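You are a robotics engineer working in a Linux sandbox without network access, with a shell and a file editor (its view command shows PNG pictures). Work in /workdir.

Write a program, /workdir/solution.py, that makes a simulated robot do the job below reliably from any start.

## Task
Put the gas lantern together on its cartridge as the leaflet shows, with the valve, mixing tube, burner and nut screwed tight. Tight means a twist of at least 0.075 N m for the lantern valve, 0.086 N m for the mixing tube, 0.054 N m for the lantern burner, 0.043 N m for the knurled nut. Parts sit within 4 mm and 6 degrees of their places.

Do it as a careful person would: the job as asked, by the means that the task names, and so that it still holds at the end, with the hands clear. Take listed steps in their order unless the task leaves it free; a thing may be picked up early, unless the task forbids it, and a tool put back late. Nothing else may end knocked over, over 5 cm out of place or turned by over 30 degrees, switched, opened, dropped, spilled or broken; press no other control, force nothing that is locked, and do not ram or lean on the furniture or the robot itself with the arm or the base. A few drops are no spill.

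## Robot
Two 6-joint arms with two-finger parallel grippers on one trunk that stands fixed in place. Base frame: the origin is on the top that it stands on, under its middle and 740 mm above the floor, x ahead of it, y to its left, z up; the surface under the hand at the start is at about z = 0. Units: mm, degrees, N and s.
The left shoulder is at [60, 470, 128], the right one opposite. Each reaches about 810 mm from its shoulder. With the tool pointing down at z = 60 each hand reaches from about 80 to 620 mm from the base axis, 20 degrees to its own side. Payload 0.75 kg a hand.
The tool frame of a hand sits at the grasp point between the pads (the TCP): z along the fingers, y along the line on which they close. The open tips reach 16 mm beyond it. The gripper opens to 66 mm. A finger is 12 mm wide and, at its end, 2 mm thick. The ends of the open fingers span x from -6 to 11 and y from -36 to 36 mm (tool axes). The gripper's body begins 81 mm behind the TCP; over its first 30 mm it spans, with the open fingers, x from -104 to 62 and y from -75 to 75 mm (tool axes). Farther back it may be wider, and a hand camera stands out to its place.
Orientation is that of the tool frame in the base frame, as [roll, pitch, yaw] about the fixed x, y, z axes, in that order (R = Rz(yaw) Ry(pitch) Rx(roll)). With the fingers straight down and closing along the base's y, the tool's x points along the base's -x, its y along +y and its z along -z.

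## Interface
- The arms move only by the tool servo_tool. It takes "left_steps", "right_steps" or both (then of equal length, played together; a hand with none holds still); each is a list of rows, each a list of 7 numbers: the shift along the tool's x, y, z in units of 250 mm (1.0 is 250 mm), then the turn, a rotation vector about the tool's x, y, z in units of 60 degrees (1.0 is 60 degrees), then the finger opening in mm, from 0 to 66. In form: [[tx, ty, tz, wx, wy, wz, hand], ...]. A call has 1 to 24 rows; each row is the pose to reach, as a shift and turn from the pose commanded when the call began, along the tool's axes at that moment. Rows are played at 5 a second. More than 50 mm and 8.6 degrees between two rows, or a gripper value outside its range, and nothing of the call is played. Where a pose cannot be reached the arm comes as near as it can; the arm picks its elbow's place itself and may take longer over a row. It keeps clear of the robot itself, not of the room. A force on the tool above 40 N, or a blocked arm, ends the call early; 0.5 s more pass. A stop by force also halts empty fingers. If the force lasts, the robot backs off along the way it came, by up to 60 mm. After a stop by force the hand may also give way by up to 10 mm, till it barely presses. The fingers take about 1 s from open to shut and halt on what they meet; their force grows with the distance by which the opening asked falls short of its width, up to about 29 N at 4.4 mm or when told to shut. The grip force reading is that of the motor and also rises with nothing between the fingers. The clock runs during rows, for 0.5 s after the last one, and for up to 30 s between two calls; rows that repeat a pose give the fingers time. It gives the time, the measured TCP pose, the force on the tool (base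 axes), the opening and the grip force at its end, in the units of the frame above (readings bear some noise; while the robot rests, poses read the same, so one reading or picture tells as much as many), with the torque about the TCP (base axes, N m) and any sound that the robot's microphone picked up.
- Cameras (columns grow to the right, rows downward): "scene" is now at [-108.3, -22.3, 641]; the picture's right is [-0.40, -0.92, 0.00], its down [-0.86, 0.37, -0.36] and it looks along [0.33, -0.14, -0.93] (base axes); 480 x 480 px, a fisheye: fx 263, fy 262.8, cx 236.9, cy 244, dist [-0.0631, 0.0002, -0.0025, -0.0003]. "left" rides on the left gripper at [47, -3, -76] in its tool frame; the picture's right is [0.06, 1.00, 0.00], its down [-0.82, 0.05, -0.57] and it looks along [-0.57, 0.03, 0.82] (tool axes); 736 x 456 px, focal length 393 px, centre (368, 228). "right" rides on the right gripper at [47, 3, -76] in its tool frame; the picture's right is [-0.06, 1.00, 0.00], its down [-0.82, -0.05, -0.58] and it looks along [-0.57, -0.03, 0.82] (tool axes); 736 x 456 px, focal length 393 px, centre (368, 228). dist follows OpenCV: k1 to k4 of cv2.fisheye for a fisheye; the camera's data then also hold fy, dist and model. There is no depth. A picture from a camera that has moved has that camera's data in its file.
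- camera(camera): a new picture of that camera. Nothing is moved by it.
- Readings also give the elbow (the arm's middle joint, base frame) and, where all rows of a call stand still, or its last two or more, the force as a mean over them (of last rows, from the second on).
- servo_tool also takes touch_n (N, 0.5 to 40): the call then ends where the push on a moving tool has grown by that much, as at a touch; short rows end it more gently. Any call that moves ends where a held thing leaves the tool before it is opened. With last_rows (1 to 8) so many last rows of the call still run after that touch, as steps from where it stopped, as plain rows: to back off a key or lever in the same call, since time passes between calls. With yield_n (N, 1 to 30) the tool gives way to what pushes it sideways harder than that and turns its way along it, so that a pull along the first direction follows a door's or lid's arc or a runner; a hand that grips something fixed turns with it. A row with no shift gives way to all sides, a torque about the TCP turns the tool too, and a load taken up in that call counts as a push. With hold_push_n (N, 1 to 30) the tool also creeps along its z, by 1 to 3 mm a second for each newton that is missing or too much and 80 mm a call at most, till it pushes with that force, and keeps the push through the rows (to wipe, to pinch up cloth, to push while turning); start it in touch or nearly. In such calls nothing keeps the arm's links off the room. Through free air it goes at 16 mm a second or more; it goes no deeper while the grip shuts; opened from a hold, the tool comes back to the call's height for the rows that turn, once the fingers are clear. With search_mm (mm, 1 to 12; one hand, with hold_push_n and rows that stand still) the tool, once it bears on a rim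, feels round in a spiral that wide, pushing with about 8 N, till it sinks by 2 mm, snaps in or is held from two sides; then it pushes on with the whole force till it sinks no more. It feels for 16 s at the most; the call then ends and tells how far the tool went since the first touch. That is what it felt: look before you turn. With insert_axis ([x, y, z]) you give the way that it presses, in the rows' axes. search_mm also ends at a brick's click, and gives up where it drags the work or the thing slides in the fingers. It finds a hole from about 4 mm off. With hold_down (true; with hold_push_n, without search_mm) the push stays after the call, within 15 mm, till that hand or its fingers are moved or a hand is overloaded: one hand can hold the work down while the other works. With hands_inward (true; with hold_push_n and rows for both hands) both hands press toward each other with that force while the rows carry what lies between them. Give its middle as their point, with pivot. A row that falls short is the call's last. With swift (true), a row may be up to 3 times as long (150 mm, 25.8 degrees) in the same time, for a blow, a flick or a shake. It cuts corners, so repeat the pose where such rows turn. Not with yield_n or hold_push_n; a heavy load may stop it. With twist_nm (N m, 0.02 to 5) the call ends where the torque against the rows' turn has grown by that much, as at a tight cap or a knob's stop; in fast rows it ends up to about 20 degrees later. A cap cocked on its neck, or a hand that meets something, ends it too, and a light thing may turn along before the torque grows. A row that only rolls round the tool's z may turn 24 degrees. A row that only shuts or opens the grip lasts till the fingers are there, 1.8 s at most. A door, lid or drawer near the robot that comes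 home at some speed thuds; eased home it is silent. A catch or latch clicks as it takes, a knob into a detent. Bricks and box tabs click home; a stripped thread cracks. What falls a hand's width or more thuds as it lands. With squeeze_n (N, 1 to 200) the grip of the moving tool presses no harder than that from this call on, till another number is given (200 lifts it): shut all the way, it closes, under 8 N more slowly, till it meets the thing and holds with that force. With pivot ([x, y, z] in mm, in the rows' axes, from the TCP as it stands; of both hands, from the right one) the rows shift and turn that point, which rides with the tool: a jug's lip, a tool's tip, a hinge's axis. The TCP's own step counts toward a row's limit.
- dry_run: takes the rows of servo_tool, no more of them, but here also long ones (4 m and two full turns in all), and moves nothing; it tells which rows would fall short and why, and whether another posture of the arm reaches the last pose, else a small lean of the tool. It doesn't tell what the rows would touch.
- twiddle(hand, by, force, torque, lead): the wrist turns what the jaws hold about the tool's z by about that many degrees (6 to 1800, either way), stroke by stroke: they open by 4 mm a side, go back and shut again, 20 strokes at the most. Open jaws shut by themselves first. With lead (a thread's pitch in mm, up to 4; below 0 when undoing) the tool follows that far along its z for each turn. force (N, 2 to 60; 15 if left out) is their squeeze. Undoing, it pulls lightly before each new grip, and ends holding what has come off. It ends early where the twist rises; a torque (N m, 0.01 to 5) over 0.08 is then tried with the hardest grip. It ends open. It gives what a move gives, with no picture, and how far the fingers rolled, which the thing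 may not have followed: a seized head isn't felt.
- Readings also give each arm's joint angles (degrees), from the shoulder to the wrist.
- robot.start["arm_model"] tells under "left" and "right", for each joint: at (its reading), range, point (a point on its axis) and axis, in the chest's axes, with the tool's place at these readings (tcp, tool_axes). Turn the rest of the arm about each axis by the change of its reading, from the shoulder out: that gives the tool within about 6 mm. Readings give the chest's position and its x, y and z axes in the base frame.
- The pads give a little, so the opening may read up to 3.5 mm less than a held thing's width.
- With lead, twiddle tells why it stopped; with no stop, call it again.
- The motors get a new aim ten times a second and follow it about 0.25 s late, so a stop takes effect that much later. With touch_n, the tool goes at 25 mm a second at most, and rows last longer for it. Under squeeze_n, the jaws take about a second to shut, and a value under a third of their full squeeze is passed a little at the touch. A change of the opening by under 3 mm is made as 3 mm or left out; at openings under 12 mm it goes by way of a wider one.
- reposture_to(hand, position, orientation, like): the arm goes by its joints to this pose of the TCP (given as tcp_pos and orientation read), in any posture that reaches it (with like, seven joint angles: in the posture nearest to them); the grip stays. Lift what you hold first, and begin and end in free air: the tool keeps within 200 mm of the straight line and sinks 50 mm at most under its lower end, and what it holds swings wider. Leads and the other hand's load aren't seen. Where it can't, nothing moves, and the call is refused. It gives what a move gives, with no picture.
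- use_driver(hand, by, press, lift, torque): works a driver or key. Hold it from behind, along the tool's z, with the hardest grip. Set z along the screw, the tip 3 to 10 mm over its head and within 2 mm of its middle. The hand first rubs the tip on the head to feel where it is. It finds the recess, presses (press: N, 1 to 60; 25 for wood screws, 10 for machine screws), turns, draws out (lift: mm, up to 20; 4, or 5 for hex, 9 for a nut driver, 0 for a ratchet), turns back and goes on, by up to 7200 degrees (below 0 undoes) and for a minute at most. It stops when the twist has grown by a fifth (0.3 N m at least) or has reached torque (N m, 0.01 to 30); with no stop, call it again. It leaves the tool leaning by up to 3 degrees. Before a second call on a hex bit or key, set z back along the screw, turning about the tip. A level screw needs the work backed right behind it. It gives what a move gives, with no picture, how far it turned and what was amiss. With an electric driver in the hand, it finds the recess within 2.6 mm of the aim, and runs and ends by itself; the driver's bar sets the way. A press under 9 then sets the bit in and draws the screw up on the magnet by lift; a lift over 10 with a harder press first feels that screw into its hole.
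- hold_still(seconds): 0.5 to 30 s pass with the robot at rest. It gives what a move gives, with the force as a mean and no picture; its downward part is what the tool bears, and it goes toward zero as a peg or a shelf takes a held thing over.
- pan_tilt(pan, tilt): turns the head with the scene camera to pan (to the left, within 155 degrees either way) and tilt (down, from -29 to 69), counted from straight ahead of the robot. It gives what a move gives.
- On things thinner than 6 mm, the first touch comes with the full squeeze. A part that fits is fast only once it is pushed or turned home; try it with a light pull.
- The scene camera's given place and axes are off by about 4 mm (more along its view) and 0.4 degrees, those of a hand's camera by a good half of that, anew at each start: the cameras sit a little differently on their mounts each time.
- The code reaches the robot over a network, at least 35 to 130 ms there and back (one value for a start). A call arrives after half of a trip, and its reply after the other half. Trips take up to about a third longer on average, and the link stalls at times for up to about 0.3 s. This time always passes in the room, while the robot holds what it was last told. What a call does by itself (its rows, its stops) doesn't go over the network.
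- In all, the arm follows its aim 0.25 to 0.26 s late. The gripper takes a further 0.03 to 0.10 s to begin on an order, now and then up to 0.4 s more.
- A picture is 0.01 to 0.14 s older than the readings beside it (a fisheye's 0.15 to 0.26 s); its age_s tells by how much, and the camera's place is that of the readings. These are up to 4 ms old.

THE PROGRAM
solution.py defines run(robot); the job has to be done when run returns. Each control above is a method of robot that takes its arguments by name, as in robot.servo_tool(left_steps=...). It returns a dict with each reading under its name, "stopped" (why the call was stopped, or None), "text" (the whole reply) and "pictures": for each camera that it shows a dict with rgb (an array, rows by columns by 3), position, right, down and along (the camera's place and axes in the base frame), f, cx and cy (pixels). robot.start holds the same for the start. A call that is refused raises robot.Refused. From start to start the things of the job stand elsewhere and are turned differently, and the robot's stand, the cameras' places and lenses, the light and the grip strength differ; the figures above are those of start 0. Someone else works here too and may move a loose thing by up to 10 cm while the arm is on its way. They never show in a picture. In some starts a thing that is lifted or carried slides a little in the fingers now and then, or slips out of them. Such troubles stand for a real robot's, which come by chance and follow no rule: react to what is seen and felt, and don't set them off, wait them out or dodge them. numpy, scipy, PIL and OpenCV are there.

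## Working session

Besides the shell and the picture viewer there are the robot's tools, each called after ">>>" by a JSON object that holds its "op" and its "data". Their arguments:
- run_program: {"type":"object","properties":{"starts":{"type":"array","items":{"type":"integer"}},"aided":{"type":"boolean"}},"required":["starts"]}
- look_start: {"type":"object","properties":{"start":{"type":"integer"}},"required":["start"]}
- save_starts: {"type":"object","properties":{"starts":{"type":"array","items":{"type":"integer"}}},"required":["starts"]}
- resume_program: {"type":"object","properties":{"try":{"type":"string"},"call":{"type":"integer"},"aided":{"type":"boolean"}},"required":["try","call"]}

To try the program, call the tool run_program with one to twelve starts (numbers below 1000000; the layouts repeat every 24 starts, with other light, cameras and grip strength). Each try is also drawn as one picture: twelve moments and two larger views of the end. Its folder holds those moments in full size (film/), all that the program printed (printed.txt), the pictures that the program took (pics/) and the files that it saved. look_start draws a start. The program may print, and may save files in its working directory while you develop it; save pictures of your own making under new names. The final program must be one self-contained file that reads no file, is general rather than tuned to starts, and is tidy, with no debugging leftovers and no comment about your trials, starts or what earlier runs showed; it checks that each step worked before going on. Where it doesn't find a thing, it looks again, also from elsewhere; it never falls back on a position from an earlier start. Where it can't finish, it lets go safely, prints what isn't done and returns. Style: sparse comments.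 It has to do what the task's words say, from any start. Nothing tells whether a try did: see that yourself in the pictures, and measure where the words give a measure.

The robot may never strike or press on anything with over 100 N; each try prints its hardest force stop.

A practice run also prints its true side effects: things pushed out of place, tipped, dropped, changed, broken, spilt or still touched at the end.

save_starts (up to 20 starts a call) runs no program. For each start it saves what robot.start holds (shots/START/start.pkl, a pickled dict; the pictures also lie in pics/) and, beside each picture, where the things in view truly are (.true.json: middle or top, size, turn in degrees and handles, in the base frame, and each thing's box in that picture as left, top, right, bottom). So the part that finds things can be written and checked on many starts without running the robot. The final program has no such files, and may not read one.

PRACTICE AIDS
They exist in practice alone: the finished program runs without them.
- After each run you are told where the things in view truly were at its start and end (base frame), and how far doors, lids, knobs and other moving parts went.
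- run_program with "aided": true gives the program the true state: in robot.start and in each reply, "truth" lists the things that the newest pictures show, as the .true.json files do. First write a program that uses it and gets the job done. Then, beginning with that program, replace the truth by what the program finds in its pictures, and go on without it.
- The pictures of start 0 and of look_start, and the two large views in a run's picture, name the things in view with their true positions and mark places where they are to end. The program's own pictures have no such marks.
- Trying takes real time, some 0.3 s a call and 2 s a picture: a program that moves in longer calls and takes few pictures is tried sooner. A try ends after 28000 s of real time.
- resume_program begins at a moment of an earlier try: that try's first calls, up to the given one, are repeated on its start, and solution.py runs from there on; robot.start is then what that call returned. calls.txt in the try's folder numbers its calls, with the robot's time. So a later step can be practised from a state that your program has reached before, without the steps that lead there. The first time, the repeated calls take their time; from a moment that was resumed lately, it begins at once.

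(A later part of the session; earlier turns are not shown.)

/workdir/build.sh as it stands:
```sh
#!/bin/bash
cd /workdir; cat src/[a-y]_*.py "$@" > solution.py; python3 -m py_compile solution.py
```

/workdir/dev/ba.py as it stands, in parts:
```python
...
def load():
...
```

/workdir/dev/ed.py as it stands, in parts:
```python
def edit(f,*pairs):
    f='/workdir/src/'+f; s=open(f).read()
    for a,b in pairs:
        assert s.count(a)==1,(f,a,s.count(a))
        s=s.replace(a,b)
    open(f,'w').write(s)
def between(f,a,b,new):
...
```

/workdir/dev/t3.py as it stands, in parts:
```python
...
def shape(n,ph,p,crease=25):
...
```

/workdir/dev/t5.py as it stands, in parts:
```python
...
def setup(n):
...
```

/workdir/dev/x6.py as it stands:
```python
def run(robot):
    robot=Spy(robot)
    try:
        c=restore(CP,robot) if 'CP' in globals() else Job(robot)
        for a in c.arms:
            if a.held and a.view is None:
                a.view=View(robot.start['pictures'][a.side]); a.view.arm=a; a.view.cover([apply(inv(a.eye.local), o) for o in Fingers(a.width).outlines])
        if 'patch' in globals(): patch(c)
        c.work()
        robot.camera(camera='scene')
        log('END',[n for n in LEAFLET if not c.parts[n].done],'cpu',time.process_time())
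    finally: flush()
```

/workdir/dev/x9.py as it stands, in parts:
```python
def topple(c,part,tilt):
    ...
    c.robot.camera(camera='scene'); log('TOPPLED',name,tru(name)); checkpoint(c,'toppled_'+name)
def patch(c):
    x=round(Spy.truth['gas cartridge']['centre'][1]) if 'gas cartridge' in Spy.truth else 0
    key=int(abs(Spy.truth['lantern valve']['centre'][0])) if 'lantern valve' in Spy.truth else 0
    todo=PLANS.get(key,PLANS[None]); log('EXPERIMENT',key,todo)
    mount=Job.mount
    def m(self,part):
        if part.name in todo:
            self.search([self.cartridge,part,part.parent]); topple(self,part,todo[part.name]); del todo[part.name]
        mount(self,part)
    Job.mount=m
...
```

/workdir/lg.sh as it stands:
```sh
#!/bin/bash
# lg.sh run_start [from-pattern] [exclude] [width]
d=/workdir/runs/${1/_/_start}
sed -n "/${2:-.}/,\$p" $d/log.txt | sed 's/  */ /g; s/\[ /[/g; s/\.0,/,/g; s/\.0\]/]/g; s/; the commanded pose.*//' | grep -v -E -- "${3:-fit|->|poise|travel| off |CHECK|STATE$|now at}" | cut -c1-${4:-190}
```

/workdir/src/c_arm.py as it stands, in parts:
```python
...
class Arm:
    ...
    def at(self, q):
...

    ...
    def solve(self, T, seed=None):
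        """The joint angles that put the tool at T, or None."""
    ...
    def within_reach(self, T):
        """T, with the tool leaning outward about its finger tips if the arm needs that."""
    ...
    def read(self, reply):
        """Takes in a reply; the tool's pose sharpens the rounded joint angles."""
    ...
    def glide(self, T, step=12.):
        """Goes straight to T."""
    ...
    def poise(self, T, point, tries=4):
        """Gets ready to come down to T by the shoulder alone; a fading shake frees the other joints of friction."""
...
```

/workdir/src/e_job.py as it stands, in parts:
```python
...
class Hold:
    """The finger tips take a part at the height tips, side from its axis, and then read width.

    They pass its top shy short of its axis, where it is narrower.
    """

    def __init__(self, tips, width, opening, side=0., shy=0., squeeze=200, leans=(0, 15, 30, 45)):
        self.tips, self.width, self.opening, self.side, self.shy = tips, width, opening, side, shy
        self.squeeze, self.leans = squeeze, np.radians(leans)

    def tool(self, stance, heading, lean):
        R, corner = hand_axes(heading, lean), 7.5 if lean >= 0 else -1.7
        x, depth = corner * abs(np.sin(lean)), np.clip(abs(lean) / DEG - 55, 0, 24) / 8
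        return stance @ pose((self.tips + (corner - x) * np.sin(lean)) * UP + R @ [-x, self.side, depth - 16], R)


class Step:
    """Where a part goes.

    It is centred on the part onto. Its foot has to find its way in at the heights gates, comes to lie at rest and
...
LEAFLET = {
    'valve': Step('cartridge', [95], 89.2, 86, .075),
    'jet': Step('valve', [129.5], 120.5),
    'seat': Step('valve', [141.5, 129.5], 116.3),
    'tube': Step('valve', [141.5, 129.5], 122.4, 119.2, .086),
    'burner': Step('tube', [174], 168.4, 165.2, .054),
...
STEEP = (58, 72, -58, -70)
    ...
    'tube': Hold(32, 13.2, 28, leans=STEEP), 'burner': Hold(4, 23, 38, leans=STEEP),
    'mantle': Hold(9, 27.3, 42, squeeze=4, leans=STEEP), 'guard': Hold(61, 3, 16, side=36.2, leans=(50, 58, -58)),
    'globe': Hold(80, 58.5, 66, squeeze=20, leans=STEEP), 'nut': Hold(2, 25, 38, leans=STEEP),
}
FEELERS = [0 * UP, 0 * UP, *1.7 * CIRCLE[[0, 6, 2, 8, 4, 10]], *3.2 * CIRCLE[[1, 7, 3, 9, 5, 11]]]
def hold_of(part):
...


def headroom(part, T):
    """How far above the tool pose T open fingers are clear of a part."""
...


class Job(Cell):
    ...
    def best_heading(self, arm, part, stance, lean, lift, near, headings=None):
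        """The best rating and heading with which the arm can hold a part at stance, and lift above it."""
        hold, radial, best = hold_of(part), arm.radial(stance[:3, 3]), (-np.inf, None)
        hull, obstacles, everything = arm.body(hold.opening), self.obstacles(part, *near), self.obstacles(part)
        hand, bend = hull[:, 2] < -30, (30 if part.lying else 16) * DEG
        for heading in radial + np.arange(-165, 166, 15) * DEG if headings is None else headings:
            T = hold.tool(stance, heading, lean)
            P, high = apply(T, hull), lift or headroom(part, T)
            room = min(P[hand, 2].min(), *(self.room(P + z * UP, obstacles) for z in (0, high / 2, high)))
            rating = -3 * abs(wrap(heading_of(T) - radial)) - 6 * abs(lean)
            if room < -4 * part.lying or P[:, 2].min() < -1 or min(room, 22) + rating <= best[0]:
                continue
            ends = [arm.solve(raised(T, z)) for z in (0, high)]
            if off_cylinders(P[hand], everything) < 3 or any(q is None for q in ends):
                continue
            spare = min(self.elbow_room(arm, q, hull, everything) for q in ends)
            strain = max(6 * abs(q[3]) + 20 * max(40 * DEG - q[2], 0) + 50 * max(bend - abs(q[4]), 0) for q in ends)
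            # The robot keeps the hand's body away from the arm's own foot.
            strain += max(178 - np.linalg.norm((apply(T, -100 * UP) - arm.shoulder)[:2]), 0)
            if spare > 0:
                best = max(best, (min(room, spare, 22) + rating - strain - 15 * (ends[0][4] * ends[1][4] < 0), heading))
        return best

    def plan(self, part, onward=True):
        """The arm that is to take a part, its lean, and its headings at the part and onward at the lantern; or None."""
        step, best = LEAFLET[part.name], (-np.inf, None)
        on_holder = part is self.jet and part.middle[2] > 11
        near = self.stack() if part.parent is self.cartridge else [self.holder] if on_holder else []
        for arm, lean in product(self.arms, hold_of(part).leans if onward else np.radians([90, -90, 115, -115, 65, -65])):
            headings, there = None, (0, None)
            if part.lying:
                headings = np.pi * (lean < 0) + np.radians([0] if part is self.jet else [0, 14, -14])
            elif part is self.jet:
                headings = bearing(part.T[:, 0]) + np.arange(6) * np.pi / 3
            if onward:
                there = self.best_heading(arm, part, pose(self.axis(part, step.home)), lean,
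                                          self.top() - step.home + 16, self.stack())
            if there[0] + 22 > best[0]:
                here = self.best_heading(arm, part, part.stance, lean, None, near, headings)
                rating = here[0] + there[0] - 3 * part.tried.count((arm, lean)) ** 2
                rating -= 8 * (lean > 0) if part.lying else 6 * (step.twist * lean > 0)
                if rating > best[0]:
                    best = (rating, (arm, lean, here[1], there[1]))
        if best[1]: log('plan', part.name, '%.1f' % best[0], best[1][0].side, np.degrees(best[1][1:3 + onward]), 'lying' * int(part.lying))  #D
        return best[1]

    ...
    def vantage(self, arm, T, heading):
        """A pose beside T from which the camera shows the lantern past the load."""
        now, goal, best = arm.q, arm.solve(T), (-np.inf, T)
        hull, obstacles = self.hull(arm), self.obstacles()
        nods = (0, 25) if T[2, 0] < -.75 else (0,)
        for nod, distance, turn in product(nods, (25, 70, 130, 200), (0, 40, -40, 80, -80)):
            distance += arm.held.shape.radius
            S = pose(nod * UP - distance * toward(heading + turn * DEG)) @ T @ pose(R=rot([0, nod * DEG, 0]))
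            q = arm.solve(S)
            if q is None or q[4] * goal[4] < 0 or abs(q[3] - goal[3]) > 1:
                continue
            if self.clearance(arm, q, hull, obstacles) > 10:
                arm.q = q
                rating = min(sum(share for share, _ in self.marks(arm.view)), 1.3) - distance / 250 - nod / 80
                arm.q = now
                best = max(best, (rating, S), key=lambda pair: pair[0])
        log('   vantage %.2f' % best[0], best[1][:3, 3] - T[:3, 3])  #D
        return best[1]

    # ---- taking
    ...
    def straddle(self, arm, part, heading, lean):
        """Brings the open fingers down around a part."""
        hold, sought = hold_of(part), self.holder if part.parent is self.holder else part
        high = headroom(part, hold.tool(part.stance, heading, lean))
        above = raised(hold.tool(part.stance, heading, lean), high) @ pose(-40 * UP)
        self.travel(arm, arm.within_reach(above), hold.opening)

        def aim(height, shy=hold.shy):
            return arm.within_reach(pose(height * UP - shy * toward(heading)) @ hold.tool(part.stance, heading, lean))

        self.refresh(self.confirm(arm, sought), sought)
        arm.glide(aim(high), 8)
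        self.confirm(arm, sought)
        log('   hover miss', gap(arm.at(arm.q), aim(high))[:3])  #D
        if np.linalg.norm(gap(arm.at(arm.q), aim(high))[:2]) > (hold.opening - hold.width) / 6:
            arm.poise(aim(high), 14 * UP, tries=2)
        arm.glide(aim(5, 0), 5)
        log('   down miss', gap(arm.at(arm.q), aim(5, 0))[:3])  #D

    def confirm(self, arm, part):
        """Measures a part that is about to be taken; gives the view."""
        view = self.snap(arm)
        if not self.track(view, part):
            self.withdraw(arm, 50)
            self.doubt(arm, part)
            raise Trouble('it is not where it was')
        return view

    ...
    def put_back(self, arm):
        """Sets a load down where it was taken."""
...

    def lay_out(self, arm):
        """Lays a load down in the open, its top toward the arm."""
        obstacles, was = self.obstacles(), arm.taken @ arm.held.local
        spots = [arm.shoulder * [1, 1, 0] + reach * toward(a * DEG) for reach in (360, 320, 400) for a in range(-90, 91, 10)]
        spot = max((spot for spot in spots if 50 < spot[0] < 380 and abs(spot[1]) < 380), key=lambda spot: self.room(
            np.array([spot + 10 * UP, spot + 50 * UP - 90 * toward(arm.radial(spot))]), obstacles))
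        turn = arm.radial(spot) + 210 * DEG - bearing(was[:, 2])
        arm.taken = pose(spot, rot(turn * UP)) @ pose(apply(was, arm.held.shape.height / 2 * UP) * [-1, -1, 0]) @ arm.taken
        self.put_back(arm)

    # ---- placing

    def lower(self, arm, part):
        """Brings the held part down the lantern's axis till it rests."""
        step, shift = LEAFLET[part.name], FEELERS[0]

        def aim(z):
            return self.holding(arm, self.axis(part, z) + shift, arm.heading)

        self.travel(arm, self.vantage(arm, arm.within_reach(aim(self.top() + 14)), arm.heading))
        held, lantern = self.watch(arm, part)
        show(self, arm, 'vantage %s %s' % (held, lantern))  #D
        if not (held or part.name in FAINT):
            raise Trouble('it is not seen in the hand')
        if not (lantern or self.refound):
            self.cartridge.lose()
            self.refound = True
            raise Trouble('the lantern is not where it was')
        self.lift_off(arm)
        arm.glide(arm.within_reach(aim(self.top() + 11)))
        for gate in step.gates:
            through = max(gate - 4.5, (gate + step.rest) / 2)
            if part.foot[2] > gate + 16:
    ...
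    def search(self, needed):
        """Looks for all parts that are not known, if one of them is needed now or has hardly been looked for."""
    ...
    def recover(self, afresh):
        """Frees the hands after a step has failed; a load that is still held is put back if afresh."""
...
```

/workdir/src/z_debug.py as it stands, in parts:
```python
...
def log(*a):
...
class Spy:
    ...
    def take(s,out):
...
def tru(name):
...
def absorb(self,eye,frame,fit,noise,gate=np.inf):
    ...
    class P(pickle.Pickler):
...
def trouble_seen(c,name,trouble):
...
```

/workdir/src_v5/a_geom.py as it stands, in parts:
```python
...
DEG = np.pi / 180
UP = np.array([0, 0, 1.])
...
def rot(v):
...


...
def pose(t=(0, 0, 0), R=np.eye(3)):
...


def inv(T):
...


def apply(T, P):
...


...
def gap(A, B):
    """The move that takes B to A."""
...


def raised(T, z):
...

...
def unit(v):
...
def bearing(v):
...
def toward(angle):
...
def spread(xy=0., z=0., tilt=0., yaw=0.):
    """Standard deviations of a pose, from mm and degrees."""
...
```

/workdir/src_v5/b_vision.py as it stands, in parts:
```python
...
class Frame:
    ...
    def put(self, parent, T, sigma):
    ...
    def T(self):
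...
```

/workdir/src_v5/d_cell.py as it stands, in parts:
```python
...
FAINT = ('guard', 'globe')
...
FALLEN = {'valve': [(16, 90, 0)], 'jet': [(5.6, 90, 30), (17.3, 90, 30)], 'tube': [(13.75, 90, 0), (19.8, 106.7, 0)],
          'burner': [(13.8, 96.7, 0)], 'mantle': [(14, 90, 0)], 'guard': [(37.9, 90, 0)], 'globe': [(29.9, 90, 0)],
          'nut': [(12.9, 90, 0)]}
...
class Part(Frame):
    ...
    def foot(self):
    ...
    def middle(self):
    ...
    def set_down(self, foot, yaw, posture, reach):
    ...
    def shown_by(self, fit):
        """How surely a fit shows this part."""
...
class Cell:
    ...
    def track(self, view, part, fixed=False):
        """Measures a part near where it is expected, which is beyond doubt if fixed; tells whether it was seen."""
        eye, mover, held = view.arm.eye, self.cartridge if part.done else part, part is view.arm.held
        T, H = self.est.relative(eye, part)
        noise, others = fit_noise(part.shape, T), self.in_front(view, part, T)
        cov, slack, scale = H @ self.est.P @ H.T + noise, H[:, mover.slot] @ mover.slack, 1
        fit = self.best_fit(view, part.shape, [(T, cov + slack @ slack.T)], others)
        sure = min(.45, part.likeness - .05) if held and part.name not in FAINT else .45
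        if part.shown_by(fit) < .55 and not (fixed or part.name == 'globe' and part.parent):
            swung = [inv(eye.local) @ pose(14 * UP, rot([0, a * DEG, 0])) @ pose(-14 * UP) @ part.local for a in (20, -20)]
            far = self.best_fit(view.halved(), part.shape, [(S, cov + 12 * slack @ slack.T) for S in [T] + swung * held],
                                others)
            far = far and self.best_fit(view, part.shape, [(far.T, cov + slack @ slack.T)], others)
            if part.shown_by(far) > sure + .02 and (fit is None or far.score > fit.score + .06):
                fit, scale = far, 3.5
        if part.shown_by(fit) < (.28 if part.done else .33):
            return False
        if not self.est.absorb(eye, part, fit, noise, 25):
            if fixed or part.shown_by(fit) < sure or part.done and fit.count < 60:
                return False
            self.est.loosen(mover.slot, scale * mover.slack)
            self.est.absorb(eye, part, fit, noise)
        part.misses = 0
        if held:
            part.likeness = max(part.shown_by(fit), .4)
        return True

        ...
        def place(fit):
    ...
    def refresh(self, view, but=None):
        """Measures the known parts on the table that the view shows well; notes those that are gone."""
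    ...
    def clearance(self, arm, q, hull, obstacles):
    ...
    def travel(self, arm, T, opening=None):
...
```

```bash
cd /workdir && ./lg.sh 043_33 "plan valve" "travel|CHECK|poise|fit|->|miss" 190 | sed -n '34,80p'; grep -h "twists" runs/04[3]_*/log.txt runs/038_*/log.txt | sed 's/  */ /g; s/\[ /[/g' | awk '{print $3,$4,$5,$6,$8,$12}' | sed 's/\.[0-9]*//g' | sort -k6 -n | tr '\n' ';' | cut -c1-3500
```

```text
[175] closed [-0.06 0.2 3.32] width 15.2
[177] REPLY servo_tool stopped in row 3 (left hand): the torque grew by the amount asked
[179] REPLY servo_tool stopped in row 3 (left hand): the torque grew by the amount asked
[186] twists True [89.64 38.08 38.36] lag -1.11 foot [-0.61 2.33 85.06] lag1 1.4 q6 -2.6 Mz 0.04 w 15.4
[189] REPLY servo_tool stopped in row 3 (left hand): the torque grew by the amount asked
[198] twists False [29.89 20.45 59.74] lag -1.21 foot [-0.91 0.87 83.3 ] lag1 1.6 q6 -19.5 Mz 0.08 w 15.0
[201] REPLY servo_tool stopped in row 3 (left hand): the torque grew by the amount asked
[203] REPLY servo_tool stopped in row 4 (left hand): the torque grew by the amount asked
[210] twists True [68.28 118.41 129.04] lag -1.18 foot [0.23 -0.62 81.62] lag1 1.5 q6 -28.0 Mz 0.15 w 15.0
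[212] turned 3.20 of 3.2 tight
[214] inspect [-0.19 -0.09 0.47] [-0.06 0.06] T([162, -1] z[86, 130] y-57.0 t0 @214) T([179, 3] z[0, 95] y-96.0 t0 @214)
[214] plan jet 42.8 left [0. 277.31 -77.05] 
[226] closed [0.22 -0.04 -0.45] width 11.3
[229] held [-0.1 0.05 25.47] [0.59 -0.13] width 11.3 T([195, 214] z[39, 60] y-113.0 t0 @229)
[229] vantage 1.08 [28.95 12.26 0. ]
[231] vantage True True foot [28.14 14.99 143.64] lag1 0.0 q6 -1.5 Mz 0.03 w 11.3 in [-0.09 0.04 25.46] [0.61 -0.13] T([199, 19] z[143, 165] y-107.0 t1 @231)
[237] gate foot [-0.13 0.13 120.6 ] lag1 -0.1 q6 2.1 Mz 0.0 w 11.3
[239] rests foot [-0.11 0.14 120.63] lag1 0.1 q6 2.1 Mz -0.03 w 11.3
[243] inspect [-0.1 0.05 0.08] [-0.12 0.11] T([170, 4] z[120, 141] y-107.0 t0 @243) T([179, 3] z[0, 95] y-96.0 t0 @243)
[243] plan seat 43.9 left [0. -105.5 -77.03] 
[255] closed [2.76 -0.88 -0.03] width 2.0
[258] held [3.58 -40.43 26.1 ] [-0.02 -0.8 ] width 2.0 T([18, 294] z[37, 53] y-107.0 t1 @258)
[258] vantage 1.03 [-66.81 -3.46 0. ]
[260] vantage True True foot [-65.79 -4.18 154.89] lag1 -0.4 q6 4.8 Mz 0.01 w 2.0 in [3.65 -40.32 26.19] [-0.1 -1.09] T([105, 0] z[155, 170] y-78.0 t0 @260)
[266] gate foot [-0.43 -0.26 132.95] lag1 -0.2 q6 -2.9 Mz -0.01 w 2.0
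[272] gate foot [-0.52 0.4 118.39] lag1 -0.4 q6 -3.3 Mz -0.01 w 2.0
[274] rests foot [-0.44 -0.11 115.29] lag1 0.0 q6 -3.3 Mz -0.03 w 2.0
[278] inspect [-0.37 0. 0.16] [-0.06 0.02] T([170, 4] z[116, 131] y-78.0 t0 @278) T([179, 3] z[0, 95] y-96.0 t0 @278)
[278] plan tube 43.9 left [0. -60.63 -77.04] 
[289] closed [0.98 -0. 1.33] width 26.4
[292] held [0.32 0.04 26.02] [0. -0.31] width 26.4 T([249, 141] z[37, 92] y-106.0 t0 @292)
[292] vantage 1.15 [35.68 15.12 0. ]
[294] vantage True True foot [36.57 15.19 152.46] lag1 -0.2 q6 -2.2 Mz 0.02 w 26.4 in [0.36 0.06 25.98] [-0.01 -0.35] T([207, 19] z[152, 207] y-122.0 t0 @294)
[301] gate foot [0.33 -0.67 128.21] lag1 -0.8 q6 1.9 Mz 0.02 w 26.4
[307] gate foot [-0.32 0.08 122.59] lag1 0.1 q6 2.0 Mz -0.02 w 26.4
[309] rests foot [-0.19 0.04 122.57] lag1 0.1 q6 2.0 Mz 0.0 w 26.4
[311] stroke lag -0.70 foot [-0.45 0.05 121.6 ] lag1 0.5 q6 -149.3 Mz 0.04 w 26.4
[313] turned 0.42 of 3.2 free
[315] now at [-0.07 -0.15 122.05] T([170, 4] z[122, 177] y86.0 t0 @315) T([179, 3] z[0, 95] y-96.0 t0 @315)
[320] closed [0.33 -2.43 -0.31] width 26.8
[323] stroke lag 0.01 foot [1.37 -0.02 118.51] lag1 -0.1 q6 -150.0 Mz 0.03 w 26.4
[325] turned 1.30 of 3.2 free
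[327] now at [-0.05 -0.12 121.03] T([171, 4] z[121, 176] y122.0 t0 @327) T([179, 3] z[0, 95] y-96.0 t0 @327)
[332] closed [0.06 -0.38 0.94] width 27.1
[335] stroke lag -0.12 foot [-0.18 0.25 118.35] lag1 0.1 q6 -149.8 Mz 0.02 w 26.5
[337] turned 2.19 of 3.2 free
[339] now at [-0.24 0.23 120.54] T([171, 4] z[120, 175] y174.0 t0 @339) T([179, 4] z[0, 95] y-96.0 t0 @339)
True [149 118 169 lag 0;True [38 47 68 lag -0;True [96 154 85 lag -0;True [68 118 129] -1 81];True [39 98 48] -0 82];False [29 20 59] -1 83;True [110 71 100] -1 83];True [118 78 87] 0 83];True [126 93 55] -0 83];True [58 78 78] -1 83];False [-28 32 -20] -0 84];True [129 99 121] -0 84];True [83 122 103] -1 84];True [109 99 140] -1 85];True [110 115 121] -1 85;True [122 131 91] -0 85];True [130 150 137] -1 85];True [140 132 113] 1 85];True [155 140 179] 1 85];True [166 104 102] -0 85;True [44 106 138] -1 85];True [66 56 84] -1 85];True [85 104 135] -1 85];True [89 38 38] -1 85];True [107 149 129] -1 86];True [121 161 167] -1 86];True [127 115 84] -0 86];True [144 156 186] -1 86];True [97 130 110] 1 86];True [114 106 126] -1 117];True [188 179 250] -1 117];False [38 9 7] -0 118];False [50 10 9] -0 118];True [107 144 157] -1 118];True [107 168 101] 1 118];True [108 187 83] -1 118];True [119 141 157] -1 118];True [131 169 140] -1 118];True [163 149 131] -0 118];True [168 139 139] -1 118;False [60 69 50] -0 119];True [107 136 158] -0 119];True [111 126 168] -1 119];True [125 114 185] -1 119];True [132 146 135] -1 119];True [132 84 100] -0 119;True [145 164 234] -1 119;True [155 123 131] -0 119];True [39 129 170] -1 119];True [68 58 47] -0 163];True [101 83 82] -1 164];True [108 101 70] -0 164];True [38 68 59] -1 164];True [10 60 50] -1 165];True [31 45 94] -1 165;True [34 33 65] -0 165];True [35 54 68] -0 165];True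 [38 69 38] -1 165];True [52 68 60] -1 165];True [60 66 100] -1 165];True [64 114 70] -1 165];True [66 50 55] -0 165];True [72 81 69] -0 165;True [74 92 105] -1 165;True [78 79 101] -1 165;True [81 62 119] -1 165];True [83 88 124] -1 165];True [92 83 98] -0 165];True [95 36 35] -1 165];True [103 119 99] -1 166;True [121 55 93] -0 166];True [42 71 23] -1 166];True [52 92 100] -1 166];True [72 97 156] 0 166];True [75 76 76] -1 166];True [88 57 97] -1 166];True [91 70 121] -1 166];True [96 75 39] -1 166];True [129 158 239] -1 245];True [149 135 115] -1 245];True [113 92 134] -1 247];True [20 90 80] -1 247;True [21 136 123] 1 248];True [70 51 62] -0 248];True [-18 44 34] 0 249];True [34 44 97] 1 249];True [36 75 74] -1 249];True [41 104 104] -1 249];True [48 58 16] -1 249];True [61 52 -6] 0 249];True [7 76 26] -0 249];True [87 87 98] 1 249];True [100 157 148] -1 250];True [106 91 86] 1 250];True [125 72 114] -0 250];True [129 125 116] -0 250];True [134 137 156] -1 250];True [28 56 67] -0 250];True [78 189 229] 1 250;True [93 64 136] -1 250];True [29 60 60] -0 251];
```

```bash
cd /workdir && python3 - <<'E'
exec(open('dev/ed.py').read())
edit('d_cell.py',('''        if part.shown_by(fit) < (.28 if part.done else .33):
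            return False
        if not self.est.absorb(eye, part, fit, noise, 25):
''','''        # A load is known to be there, so faint edges will do if they lie just where they should.
        faint = part.shown_by(fit) < (.28 if part.done else .33)
        if faint and not (held and part.shown_by(fit) > .15):
            return False
        if not self.est.absorb(eye, part, fit, noise, 10 if faint else 25):
'''),
('''            if fixed or part.shown_by(fit) < sure or''','''            if fixed or faint or part.shown_by(fit) < sure or'''),
('max(part.shown_by(fit), .4)','max(part.shown_by(fit), .36)'))
edit('e_job.py',('''    They pass its top shy short of its axis, where it is narrower.
''','''    They come from above, on a slant that begins shy short of that place.
'''),
('''+ R @ [-x, self.side, depth - 16], R)
''','''+ R @ [-x, self.side, depth - 16], R)

    def run_up(self, part, T):
        """The shift from the tool pose T to where the open fingers are clear of the part."""
        return headroom(part, T) * UP - self.shy * unit(T[:3, 2] * [1, 1, 0])
'''),
("""'mantle': Hold(9, 27.3, 42, squeeze=4, leans=STEEP), 'guard': Hold(61, 3, 16, side=36.2, leans=(50, 58, -58)),
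""","""'mantle': Hold(9, 27.3, 42, squeeze=4, leans=STEEP),
    'guard': Hold(61, 3, 22, side=36.2, shy=38, leans=(45, 56, -45, -58)),
"""),
('''            P, high = apply(T, hull), lift or headroom(part, T)
            room = min(P[hand, 2].min(), *(self.room(P + z * UP, obstacles) for z in (0, high / 2, high)))
''','''            P, away = apply(T, hull), lift * UP if lift else hold.run_up(part, T)
            room = min(P[hand, 2].min(), *(self.room(P + k * away, obstacles) for k in (0, .5, 1)))
'''),
('''[arm.solve(raised(T, z)) for z in (0, high)]''','''[arm.solve(T), arm.solve(pose(away) @ T)]'''),
('''        for arm, lean in product(self.arms, hold_of(part).leans if onward else np.radians([90, -90, 115, -115, 65, -65])):
''','''        leans = hold_of(part).leans if onward or part.name == 'guard' else np.radians([90, -90, 115, -115, 65, -65])
        for arm, lean in product(self.arms, leans):
'''),
('''        """A pose beside T from which the camera shows the lantern past the load."""
        now, goal, best = arm.q, arm.solve(T), (-np.inf, T)
''','''        """A pose beside T from which the camera shows the lantern past the load; another one after each miss."""
        now, goal, choices = arm.q, arm.solve(T), [(-np.inf, T)]
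'''),
('''                best = max(best, (rating, S), key=lambda pair: pair[0])
        log('   vantage %.2f' % best[0], best[1][:3, 3] - T[:3, 3])  #D
        return best[1]
''','''                choices.append((rating, S))
        choices.sort(key=lambda choice: -choice[0])
        log('   vantage %.2f' % choices[0][0], choices[0][1][:3, 3] - T[:3, 3], arm.held.misses)  #D
        return choices[arm.held.misses % len(choices)][1]
'''),
('''        if not (held or part.name in FAINT):
            raise''','''        if not (held or part.name in FAINT):
            part.misses += 1
            raise'''))
between('e_job.py','''        high = headroom(part, hold.tool(part.stance, heading, lean))
''','''    def confirm(''','''        away = hold.run_up(part, hold.tool(part.stance, heading, lean))

        def aim(shift, back=0):
            return arm.within_reach(pose(shift) @ hold.tool(part.stance, heading, lean) @ pose(-back * UP))

        self.travel(arm, aim(away, 40), hold.opening)
        self.refresh(self.confirm(arm, sought), sought)
        arm.glide(aim(away), 8)
        self.confirm(arm, sought)
        log('   hover miss', gap(arm.at(arm.q), aim(away))[:3])  #D
        if np.linalg.norm(gap(arm.at(arm.q), aim(away))[:2]) > (hold.opening - hold.width) / 6:
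            arm.poise(aim(away), 14 * UP, tries=2)
        arm.glide(aim(5 * UP), 5)
        log('   down miss', gap(arm.at(arm.q), aim(5 * UP))[:3])  #D

''')
E
grep -n -A22 "def straddle" src/e_job.py; cat dev/ed.py; head -30 dev/t7.py dev/t8.py | cut -c1-200
```

```text
194:    def straddle(self, arm, part, heading, lean):
195-        """Brings the open fingers down around a part."""
196-        hold, sought = hold_of(part), self.holder if part.parent is self.holder else part
197-        away = hold.run_up(part, hold.tool(part.stance, heading, lean))
198-
199-        def aim(shift, back=0):
200-            return arm.within_reach(pose(shift) @ hold.tool(part.stance, heading, lean) @ pose(-back * UP))
201-
202-        self.travel(arm, aim(away, 40), hold.opening)
203-        self.refresh(self.confirm(arm, sought), sought)
204-        arm.glide(aim(away), 8)
205-        self.confirm(arm, sought)
206-        log('   hover miss', gap(arm.at(arm.q), aim(away))[:3])  #D
207-        if np.linalg.norm(gap(arm.at(arm.q), aim(away))[:2]) > (hold.opening - hold.width) / 6:
208-            arm.poise(aim(away), 14 * UP, tries=2)
209-        arm.glide(aim(5 * UP), 5)
210-        log('   down miss', gap(arm.at(arm.q), aim(5 * UP))[:3])  #D
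211-
212-    def confirm(self, arm, part):
213-        """Measures a part that is about to be taken; gives the view."""
214-        view = self.snap(arm)
215-        if not self.track(view, part):
216-            self.withdraw(arm, 50)
def edit(f,*pairs):
    f='/workdir/src/'+f; s=open(f).read()
    for a,b in pairs:
        assert s.count(a)==1,(f,a,s.count(a))
        s=s.replace(a,b)
    open(f,'w').write(s)
def between(f,a,b,new):
    f='/workdir/src/'+f; s=open(f).read(); i=s.index(a); j=s.index(b,i)
    open(f,'w').write(s[:i]+new+s[j:])
==> dev/t7.py <==
src=open('/workdir/dev/t5.py').read(); exec(src[:src.index("if __name__")])
ONLY=1
def follow(self,path,opening=None):
    self.q=path[-1]
    if opening is not None: self.opening=self.width=opening
Arm.follow=follow
n=int(sys.argv[1]); rng=np.random.default_rng(n); c=setup(n); out=[]
for a in c.arms:
    a.view=View(Fake(n).start['pictures'][a.side]); a.view.arm=a; c.park(a)
for name,step in LEAFLET.items():
    p=c.parts[name]
    if name in FALLEN and (p.found or name=='jet'):
      origin=p.foot*[1,1,0]
      for rep in range(2):
        p.found=False
        for k in range(50):
            spot=origin+np.r_[rng.normal(size=2)*30,0]; yaw=rng.uniform(0,2*np.pi); post=FALLEN[name][rng.integers(len(FALLEN[name])) if name!='jet' else 0]
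            p.set_down(spot-p.shape.height/2*toward(yaw),yaw,post,1)
            if c.room(apply(p.T,p.hull),c.obstacles(p))>0 and spot[0]>-50: break
        p.found=True; stage='plan'
        try:
            pl=c.plan(p)
            if pl and ONLY: continue
            if not pl:
                stage='anyhow'; pl=c.plan(p,False); assert pl
                arm,lean,heading,_=pl; hold=hold_of(p); T=hold.tool(p.stance,heading,lean); post_T=p.T
                held=inv(T)@p.T; p.put(arm.tool,held,spread()); arm.held=p; arm.taken=T; c.put_back=lambda arm:None; stage='layout'
                c.lay_out(arm); assert arm.solve(arm.taken) is not None; arm.held=None; p.put(None,arm.taken@held,spread()); stage='replan'
                pl=c.plan(p); assert pl; out.append('%s:LAID%d'%(name[:3],round(lean/DEG)))
            arm,lean,heading,arm.heading=pl; hold=hold_of(p); stage='above'

==> dev/t8.py <==
import json,re,sys,collections,pickle
src=''.join(open('/workdir/src/%s.py'%n).read() for n in('a_geom','b_vision','c_arm','d_cell','e_job'))
exec('\n'.join(l for l in src.split('\n') if '#D' not in l))
np.set_printoptions(suppress=True,precision=0,linewidth=200)
class R: start=pickle.load(open('/workdir/shots/0/start.pkl','rb'))
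c=Job(R); arm=c.arms[1]
res=json.load(open('/workdir/runs/035_start0/dry.json'))
print(collections.Counter(re.sub(r'[\d.,]+','',t)[:110] for q,t in res))
rows=[]
for q,t in res:
    q=np.array(q); T,P,A=arm.chain(q); H=apply(T,arm.body(42))
    m=re.match(r'.*short: row ([\d, -]+) \(row (\d+): (.*?); short by ([\d.]+)',t)
    if m and 'joint' in m.group(3): continue
    bad=bool(m) and '8' in m.group(1)
    d=np.hypot(*(H-arm.shoulder)[:,:2].T)
    up=np.linspace(P[1],P[2],20)
    rows.append((bad,d[H[:,2]<165].min(),np.linalg.norm(H[:,None]-up,axis=2).min(),np.hypot(*(T[:3,3]-arm.shoulder)[:2]),np.hypot(*(apply(T,-100*UP)-arm.shoulder)[:2]),q[1]/DEG,q[2]/DEG,q[4]/DEG,q[5]/
rows=np.array(rows); rows=rows[np.argsort(rows[:,1])]
for k,n in enumerate(['hull-axis','hull-upperarm','tcp r','body r','q1','q2']):
    x=rows[:,k+1]; b=rows[:,0]>0
    best=min((min(((x<t)!=b).sum(),((x>t)!=b).sum()),t) for t in x)
    print(n,best,'bad max %.0f good min %.0f'%(x[b].max(),x[~b].min()), 'bad min %.0f good max %.0f'%(x[b].min(),x[~b].max()))
print(len(rows),b.sum())
for r in rows[(rows[:,1]>75)&(rows[:,1]<125)]: print(r.round().astype(int).tolist())
print(set(t[t.find('degrees'):] for q,t in res))
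```

```bash
cd /workdir && cat > dev/t9.py <<'E'
src=open('/workdir/dev/t5.py').read(); exec(src[:src.index("if __name__")])
n=int(sys.argv[1]); name=sys.argv[2]; c=setup(n)
for k,step in LEAFLET.items():
    if k==name: break
    p=c.parts[k]; p.put(c.cartridge,pose(step.home*UP),spread()); p.found=True
p=c.parts[name]
for spot in ([340,-50],[300,-140],[300,60],[240,150],[400,20]):
    out=[]
    for yaw in range(0,360,30):
        p.set_down(np.r_[spot,0]-p.shape.height/2*toward(yaw*DEG),yaw*DEG,FALLEN[name][0],1); p.found=True
        pl=c.plan(p); tag=''
        if not pl: pl=c.plan(p,False); tag='*'
        out.append('%s%s%d'%(tag,pl[0].side[0],round(pl[1]/DEG)) if pl else '--')
    print(n,spot,*['%6s'%o for o in out],flush=True)
E
nproc; time (for n in 12 3; do python3 dev/t9.py $n guard > /tmp/t9_$n.txt 2>&1 & done; wait); cat /tmp/t9_12.txt /tmp/t9_3.txt
```

```text
2
12 [340, -50]     --    l45   l-45   l-58   l-58   l-58     --    r45   r-58   r-58     --     --
12 [300, -140]     --    l56   l-45   l-45   l-58    r56    r45   r-45   r-58     --     --     --
12 [300, 60]   l-58   l-45   l-45   l-45   l-58   l-58   l-58     --    r56   r-45   r-45   r-58
12 [240, 150]    l45   l-45   l-45   l-45   l-58   l-45    l45   r-45     --    r56    l56    l45
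12 [400, 20]     --    l56   l-45   l-45   l-58   l-58   l-58   r-58   r-58   r-58     --     --
3 [340, -50]     --    l45   l-45   l-58   l-58   l-58     --    r45   r-58   r-58     --     --
3 [300, -140]     --    l45    l45   l-58   l-58    r56    r45   r-45   r-58     --     --     --
3 [300, 60]   l-58   l-45   l-45   l-45   l-58   l-58   l-58     --    r56   r-45   r-58   r-58
3 [240, 150]    l45   l-45   l-45   l-45   l-58   l-45   l-45   l-45     --    r56    l56    l45
3 [400, 20]     --    l56   l-45   l-45   l-58   l-58   l-58   r-58   r-58   r-58     --     --
real	0m36.016s
user	1m10.626s
sys	0m0.044s
```

```bash
cd /workdir && python3 - <<'E'
exec(open('dev/ed.py').read())
edit('e_job.py',('''        return stance @ pose((self.tips + (corner - x)''','''        tips = self.tips if abs(lean) < 120 * DEG else 2.5
        return stance @ pose((tips + (corner - x)'''),
('''        leans = hold_of(part).leans if onward or part.name == 'guard' else np.radians([90, -90, 115, -115, 65, -65])
''','''        leans = hold_of(part).leans
        if not onward:
            # The guard can only be entered at an end, so it is then taken at its foot.
            leans = np.pi * np.sign(leans) - leans if part.name == 'guard' else np.radians([90, -90, 115, -115, 65, -65])
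'''))
between('e_job.py','''    def lay_out(self''','''    # ---- placing''','''    def lay_out(self, arm):
        """Lays a load down in the open, with its top toward the arm as nearly as can be."""
        obstacles, hull, was = self.obstacles(), self.hull(arm), arm.taken @ arm.held.local
        centred, best = pose(apply(was, arm.held.shape.height / 2 * UP) * [-1, -1, 0]) @ arm.taken, -np.inf
        for reach, radial, turn in product((360, 320, 400), range(-90, 91, 10), range(90, 271, 30)):
            spot, yaw = arm.shoulder * [1, 1, 0] + reach * toward(radial * DEG), (radial + turn) * DEG
            T = pose(spot, rot((yaw - bearing(was[:, 2])) * UP)) @ centred
            room = self.room(np.vstack([apply(T, hull), spot + 50 * UP + 110 * toward(yaw)]), obstacles)
            rating = min(room, 60) - abs(turn - 190) / 5
            if (rating > best and 50 < spot[0] < 380 and abs(spot[1]) < 380
                    and all(arm.solve(raised(T, z)) is not None for z in (0, 30))):
                best, arm.taken = rating, T
        self.put_back(arm)

''')
E
cat > dev/t9.py <<'E'
src=open('/workdir/dev/t5.py').read(); exec(src[:src.index("if __name__")])
n=int(sys.argv[1]); name=sys.argv[2]; c=setup(n)
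for k,step in LEAFLET.items():
    if k==name: break
    p=c.parts[k]; p.put(c.cartridge,pose(step.home*UP),spread()); p.found=True
p=c.parts[name]; c.put_back=lambda arm:None
for spot in eval(sys.argv[3]):
    out=[]
    for yaw in range(0,360,30):
        p.set_down(np.r_[spot,0]-p.shape.height/2*toward(yaw*DEG),yaw*DEG,FALLEN[name][0],1); p.found=True
        pl=c.plan(p); tag=''
        if not pl:
            pl=c.plan(p,False); tag='*'
            if pl:
                arm,lean,heading,_=pl; hold=hold_of(p); T=hold.tool(p.stance,heading,lean); arm.width=hold.width
                held=inv(T)@p.T; p.put(arm.tool,held,spread()); arm.held=p; arm.taken=T
                c.lay_out(arm); arm.held=None; p.put(None,arm.taken@held,spread())
                tag='*' if c.plan(p) else '!'
        out.append('%s%s%d'%(tag,pl[0].side[0],round(pl[1]/DEG)) if pl else '--')
    print(n,name,spot,*['%6s'%o for o in out],flush=True)
E
S='[[340,-50],[300,-140],[300,60],[240,150],[400,20]]'
time (python3 dev/t9.py 12 guard "$S" > /tmp/a.txt 2>&1 &  python3 dev/t9.py 3 globe '[[340,-50],[250,-200],[200,-300]]' > /tmp/b.txt 2>&1;  python3 dev/t9.py 3 burner '[[340,50],[280,130],[300,250]]' >> /tmp/b.txt 2>&1; wait); cat /tmp/a.txt /tmp/b.txt
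```

```text
12 guard [340, -50]     --    l45   l-45   l-58   l-58   l-58     --    r45   r-58   r-58  *l124  *l124
12 guard [300, -140] *r-122    l56   l-45   l-45   l-58    r56    r45   r-45   r-58  *l124  *l124 *r-122
12 guard [300, 60]   l-58   l-45   l-45   l-45   l-58   l-58   l-58 *l-122    r56   r-45   r-45   r-58
12 guard [240, 150]    l45   l-45   l-45   l-45   l-58   l-45    l45   r-45 *l-122    r56    l56    l45
12 guard [400, 20]  *l124    l56   l-45   l-45   l-58   l-58   l-58   r-58   r-58   r-58 *l-122  *l124
3 globe [340, -50]  *l-90   l-58   l-58   l-58   l-58   l-70   r-70   r-70   r-70    r72 *r-115  *r-90
3 globe [250, -200]   r-70   r-70    r58   r-58   r-70   r-58   r-58   r-58   r-70   r-58   r-58   r-70
3 globe [200, -300]   r-58   r-58    r58   r-58   r-58   r-58   r-58   r-70   r-70   r-58   r-58   r-58
3 burner [340, 50]   l-58   l-58   l-58   l-58   l-70   l-70   l-70   r-70   r-70   r-70   l-70   l-70
3 burner [280, 130]   l-58   l-58   l-58   l-58   l-70   l-70   l-70   l-58   r-70   r-58   r-58   l-58
3 burner [300, 250]     --   l-58   l-70   l-70   l-70   l-70   l-58   l-70   l-58   l-70     --    l58
real	0m47.152s
user	1m29.769s
sys	0m0.084s
```

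```bash
cd /workdir && cat > dev/x13.py <<'E'
def patch(c):
    exec(X9,globals())
    name='guard'; part=c.parts[name]; rng=np.random.default_rng(Spy.n)
    c.search([part])
    if not part.lying: topple(c,part,1)
    for k in range(9):
        try:
            c.recover(True); c.search([part])
            if not part.found: continue
            if not part.lying: topple(c,part,1); continue
            log('TRIAL',k,'at',part.middle[:2],'yaw %.0f'%(bearing(part.T[:,2])/DEG),tru(name))
            arm=c.take(part); c.robot.camera(camera='scene'); log('TAKEN',tru(name))
            was=arm.taken@part.local; centred=pose(apply(was,part.shape.height/2*UP)*[-1,-1,0])@arm.taken
            for _ in range(200):
                T=pose([rng.uniform(270,380),rng.uniform(-150,100),0],rot(rng.uniform(0,7)*UP))@centred
                if all(arm.solve(raised(T,z)) is not None for z in (0,30)) and c.clearance(arm,arm.solve(raised(T,15)),c.hull(arm),c.obstacles())>12: arm.taken=T; break
            c.put_back(arm); part.tried=[]
        except Trouble as t: trouble_seen(c,name,t)
E
python3 - <<'E'
s=open('/workdir/dev/x9.py').read(); s=s[:s.index('def patch')]
t=open('/workdir/dev/x13.py').read().replace("    exec(X9,globals())\n","")
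open('/workdir/dev/x13.py','w').write(s+t)
E
python3 dev/mk.py runs/043_start36 guard_held && ./build.sh src/z_debug.py dev/cp.py dev/x6.py
```

```text
['[418] CHECKPOINT guard_held\n']
```

>>> {"op": "resume_program", "data": {"try": "043_start36", "call": 418, "aided": true}}

```text
start 36: the program ran to its end; ended at 1545 s after 314 calls; force stops 0; side effects: none; picture: runs/044_start36/film.png
truly, at the start (base frame, mm): globe seat middle [64.0, 313.0, 8.0], turned -110.0 degrees; mesh mantle middle [117.0, 213.0, 15.0], turned -108.0 degrees; wire guard middle [310.0, -75.0, 36.0], turned -78.0 degrees; glass globe middle [239.0, -301.0, 50.0], turned -96.0 degrees; heat shield middle [64.0, -165.0, 7.0], turned -57.0 degrees; lantern hood middle [51.0, -314.0, 13.0], turned -69.0 degrees; lantern valve middle [26.0, 165.0, 22.0], turned -68.0 degrees; mixing tube middle [360.0, 55.0, 28.0], turned -108.0 degrees; lantern burner middle [231.0, 284.0, 47.0], turned -77.0 degrees; knurled nut middle [38.0, -66.0, 10.0], turned -90.0 degrees; jet holder middle [211.0, 154.0, 6.0], turned -123.0 degrees; gas cartridge middle [178.0, 0.0, 48.0], turned -90.0 degrees; lantern leaflet middle [415.0, -395.0, 133.0], turned -90.0 degrees
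truly, at the end (base frame, mm): globe seat middle [172.0, 3.0, 124.0], turned -93.0 degrees; wire guard middle [171.0, 3.0, 155.0], turned -103.0 degrees; glass globe middle [172.0, 3.0, 169.0], turned -64.0 degrees; lantern hood middle [172.0, 3.0, 237.0], turned 152.0 degrees; mixing tube middle [172.0, 3.0, 147.0], turned -140.0 degrees; knurled nut middle [172.0, 3.0, 259.0], turned -140.0 degrees; lantern leaflet middle [415.0, -395.0, 133.0], turned -90.0 degrees; jet holder middle [209.0, 156.0, 6.0], turned -123.0 degrees
guard: stopped in row 8 (left hand): the held thing left the tool; the commanded pose is now the measured one
hood: stopped in row 5 (right hand): the held thing left the tool; the commanded pose is now the measured one
The lantern is put together.
```

```bash
cd /workdir && ./lg.sh 044_36 . "travel|fit|->|poise|now at" 170 | head -22;  ./lg.sh 044_36 "CHECKPOINT hood_held" "travel|fit|->|poise|now at" 170 | head -12; python3 dev/mk.py runs/043_start39 mantle; python3 dev/mk.py runs/043_start32 mantle && ./build.sh src/z_debug.py dev/cp.py dev/x13.py dev/x6.py
```

```text
[418] vantage 0.63 [-38.81 163.35 0. ] 0
[419] REPLY servo_tool stopped in row 8 (left hand): the held thing left the tool
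[419] TROUBLE guard stopped in row 8 (left hand): the held thing left the tool
[420] truth T([433, -88] z[0, 72] y-78.0 t0 @420) T([180, 1] z[0, 95] y-88.0 t0 @420)
[427] STATE
[427] plan guard 29.3 left [45. -56.01 -76.64] 
[432] hover miss [-1.71 0.28 -0.18]
[433] down miss [-0.66 -2.65 3.88]
[438] closed [0.45 -0.96 1.76] width 3.1
[441] held [52.08 -35.83 59.28] [-44.35 -0.05] width 3.1 T([422, -73] z[32, 107] y-82.0 t2 @441)
[441] CHECKPOINT guard_held
[441] vantage 0.63 [-38.79 163.36 0. ] 0
[443] vantage True True foot [-38.72 162.16 273.73] lag1 -0.8 q6 -14.4 Mz 0.0 w 3.1 in [52.24 -35.44 59.36] [-44.33 -0.34] T([133, 163] z[274, 346] y-102.0 t1 @443)
[452] gate foot [-0.45 0.46 122.23] lag1 0.1 q6 -14.2 Mz 0.04 w 3.1
[458] gate foot [-1.45 -0.62 119.37] lag1 0.3 q6 -15.7 Mz -0.01 w 3.1
[460] rests foot [-0.55 -0.58 118.72] lag1 0.4 q6 -16.0 Mz -0.07 w 3.1
[464] inspect [-1.17 -0.83 0.13] [0.05 -0.11] T([170, 0] z[119, 191] y-102.0 t0 @464) T([180, 1] z[0, 95] y-88.0 t0 @464)
[464] CHECKPOINT guard
[464] plan globe 36.7 right [30. 43.56 76.82] 
[469] hover miss [-1.39 0.95 1.16]
[472] down miss [0.77 -0.36 -0.02]
[478] closed [-0.2 -0.33 0.86] width 59.2
[570] CHECKPOINT hood_held
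[570] vantage 0.83 [107.63 -46.12 0. ] 0
[573] vantage True True foot [109.31 -47.49 270.68] lag1 -0.1 q6 -17.2 Mz 0.02 w 34.0 in [6.51 0.01 32.66] [-14.62 0.03] T([280, -48] z[270, 296] y153.0 t0 @573)
[579] gate foot [0.67 1.82 248.97] lag1 -0.3 q6 -2.5 Mz -0.01 w 34.0
[583] rests foot [-0.55 0.42 224.41] lag1 0.2 q6 -2.1 Mz -0.02 w 34.0
[587] inspect [-0.31 0.14 0. ] [-0.11 -0.18] T([171, 1] z[224, 249] y152.0 t0 @587) T([180, 1] z[0, 95] y-88.0 t0 @587)
[587] CHECKPOINT hood
[587] plan nut 11.0 right [30. 108.1 76.84] 
[591] hover miss [-0.36 -0.88 0.17]
[592] down miss [-0.86 2.47 2.08]
[599] closed [1.3 1.21 0.73] width 24.8
[602] held [7.95 0.04 22.39] [-30.9 -0.13] width 24.8 T([44, -76] z[36, 56] y-90.0 t0 @602)
['[363] CHECKPOINT mantle_held\n', '[379] CHECKPOINT mantle\n']
['[356] CHECKPOINT mantle_held\n', '[373] CHECKPOINT mantle\n']
```

>>> {"op": "resume_program", "data": {"try": "043_start32", "call": 373, "aided": true}}

```text
start 32: the program ran to its end; ended at 1946 s after 530 calls; force stops 0; side effects: none; picture: runs/045_start32/film.png
truly, at the start (base frame, mm): globe seat middle [38.0, 202.0, 8.0], turned -107.0 degrees; mesh mantle middle [64.0, 327.0, 15.0], turned -78.0 degrees; wire guard middle [265.0, -151.0, 36.0], turned -96.0 degrees; glass globe middle [266.0, -261.0, 50.0], turned -98.0 degrees; heat shield middle [150.0, -124.0, 7.0], turned -68.0 degrees; lantern hood middle [137.0, -272.0, 13.0], turned -54.0 degrees; lantern valve middle [9.0, 113.0, 22.0], turned -92.0 degrees; mixing tube middle [256.0, 216.0, 28.0], turned -123.0 degrees; lantern burner middle [284.0, 329.0, 47.0], turned -109.0 degrees; knurled nut middle [26.0, -160.0, 10.0], turned -88.0 degrees; lantern leaflet middle [454.0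, -241.0, 133.0], turned -100.0 degrees; gas cartridge middle [178.0, 50.0, 48.0], turned -90.0 degrees; jet holder middle [165.0, 219.0, 6.0], turned -116.0 degrees
truly, at the end (base frame, mm): globe seat middle [171.0, 51.0, 124.0], turned -98.0 degrees; wire guard middle [171.0, 49.0, 155.0], turned 145.0 degrees; glass globe middle [171.0, 51.0, 169.0], turned -69.0 degrees; lantern hood middle [171.0, 51.0, 237.0], turned -3.0 degrees; knurled nut middle [171.0, 51.0, 259.0], turned -128.0 degrees; lantern leaflet middle [454.0, -241.0, 133.0], turned -100.0 degrees; jet holder middle [164.0, 221.0, 6.0], turned -116.0 degrees
The lantern is put together.
```

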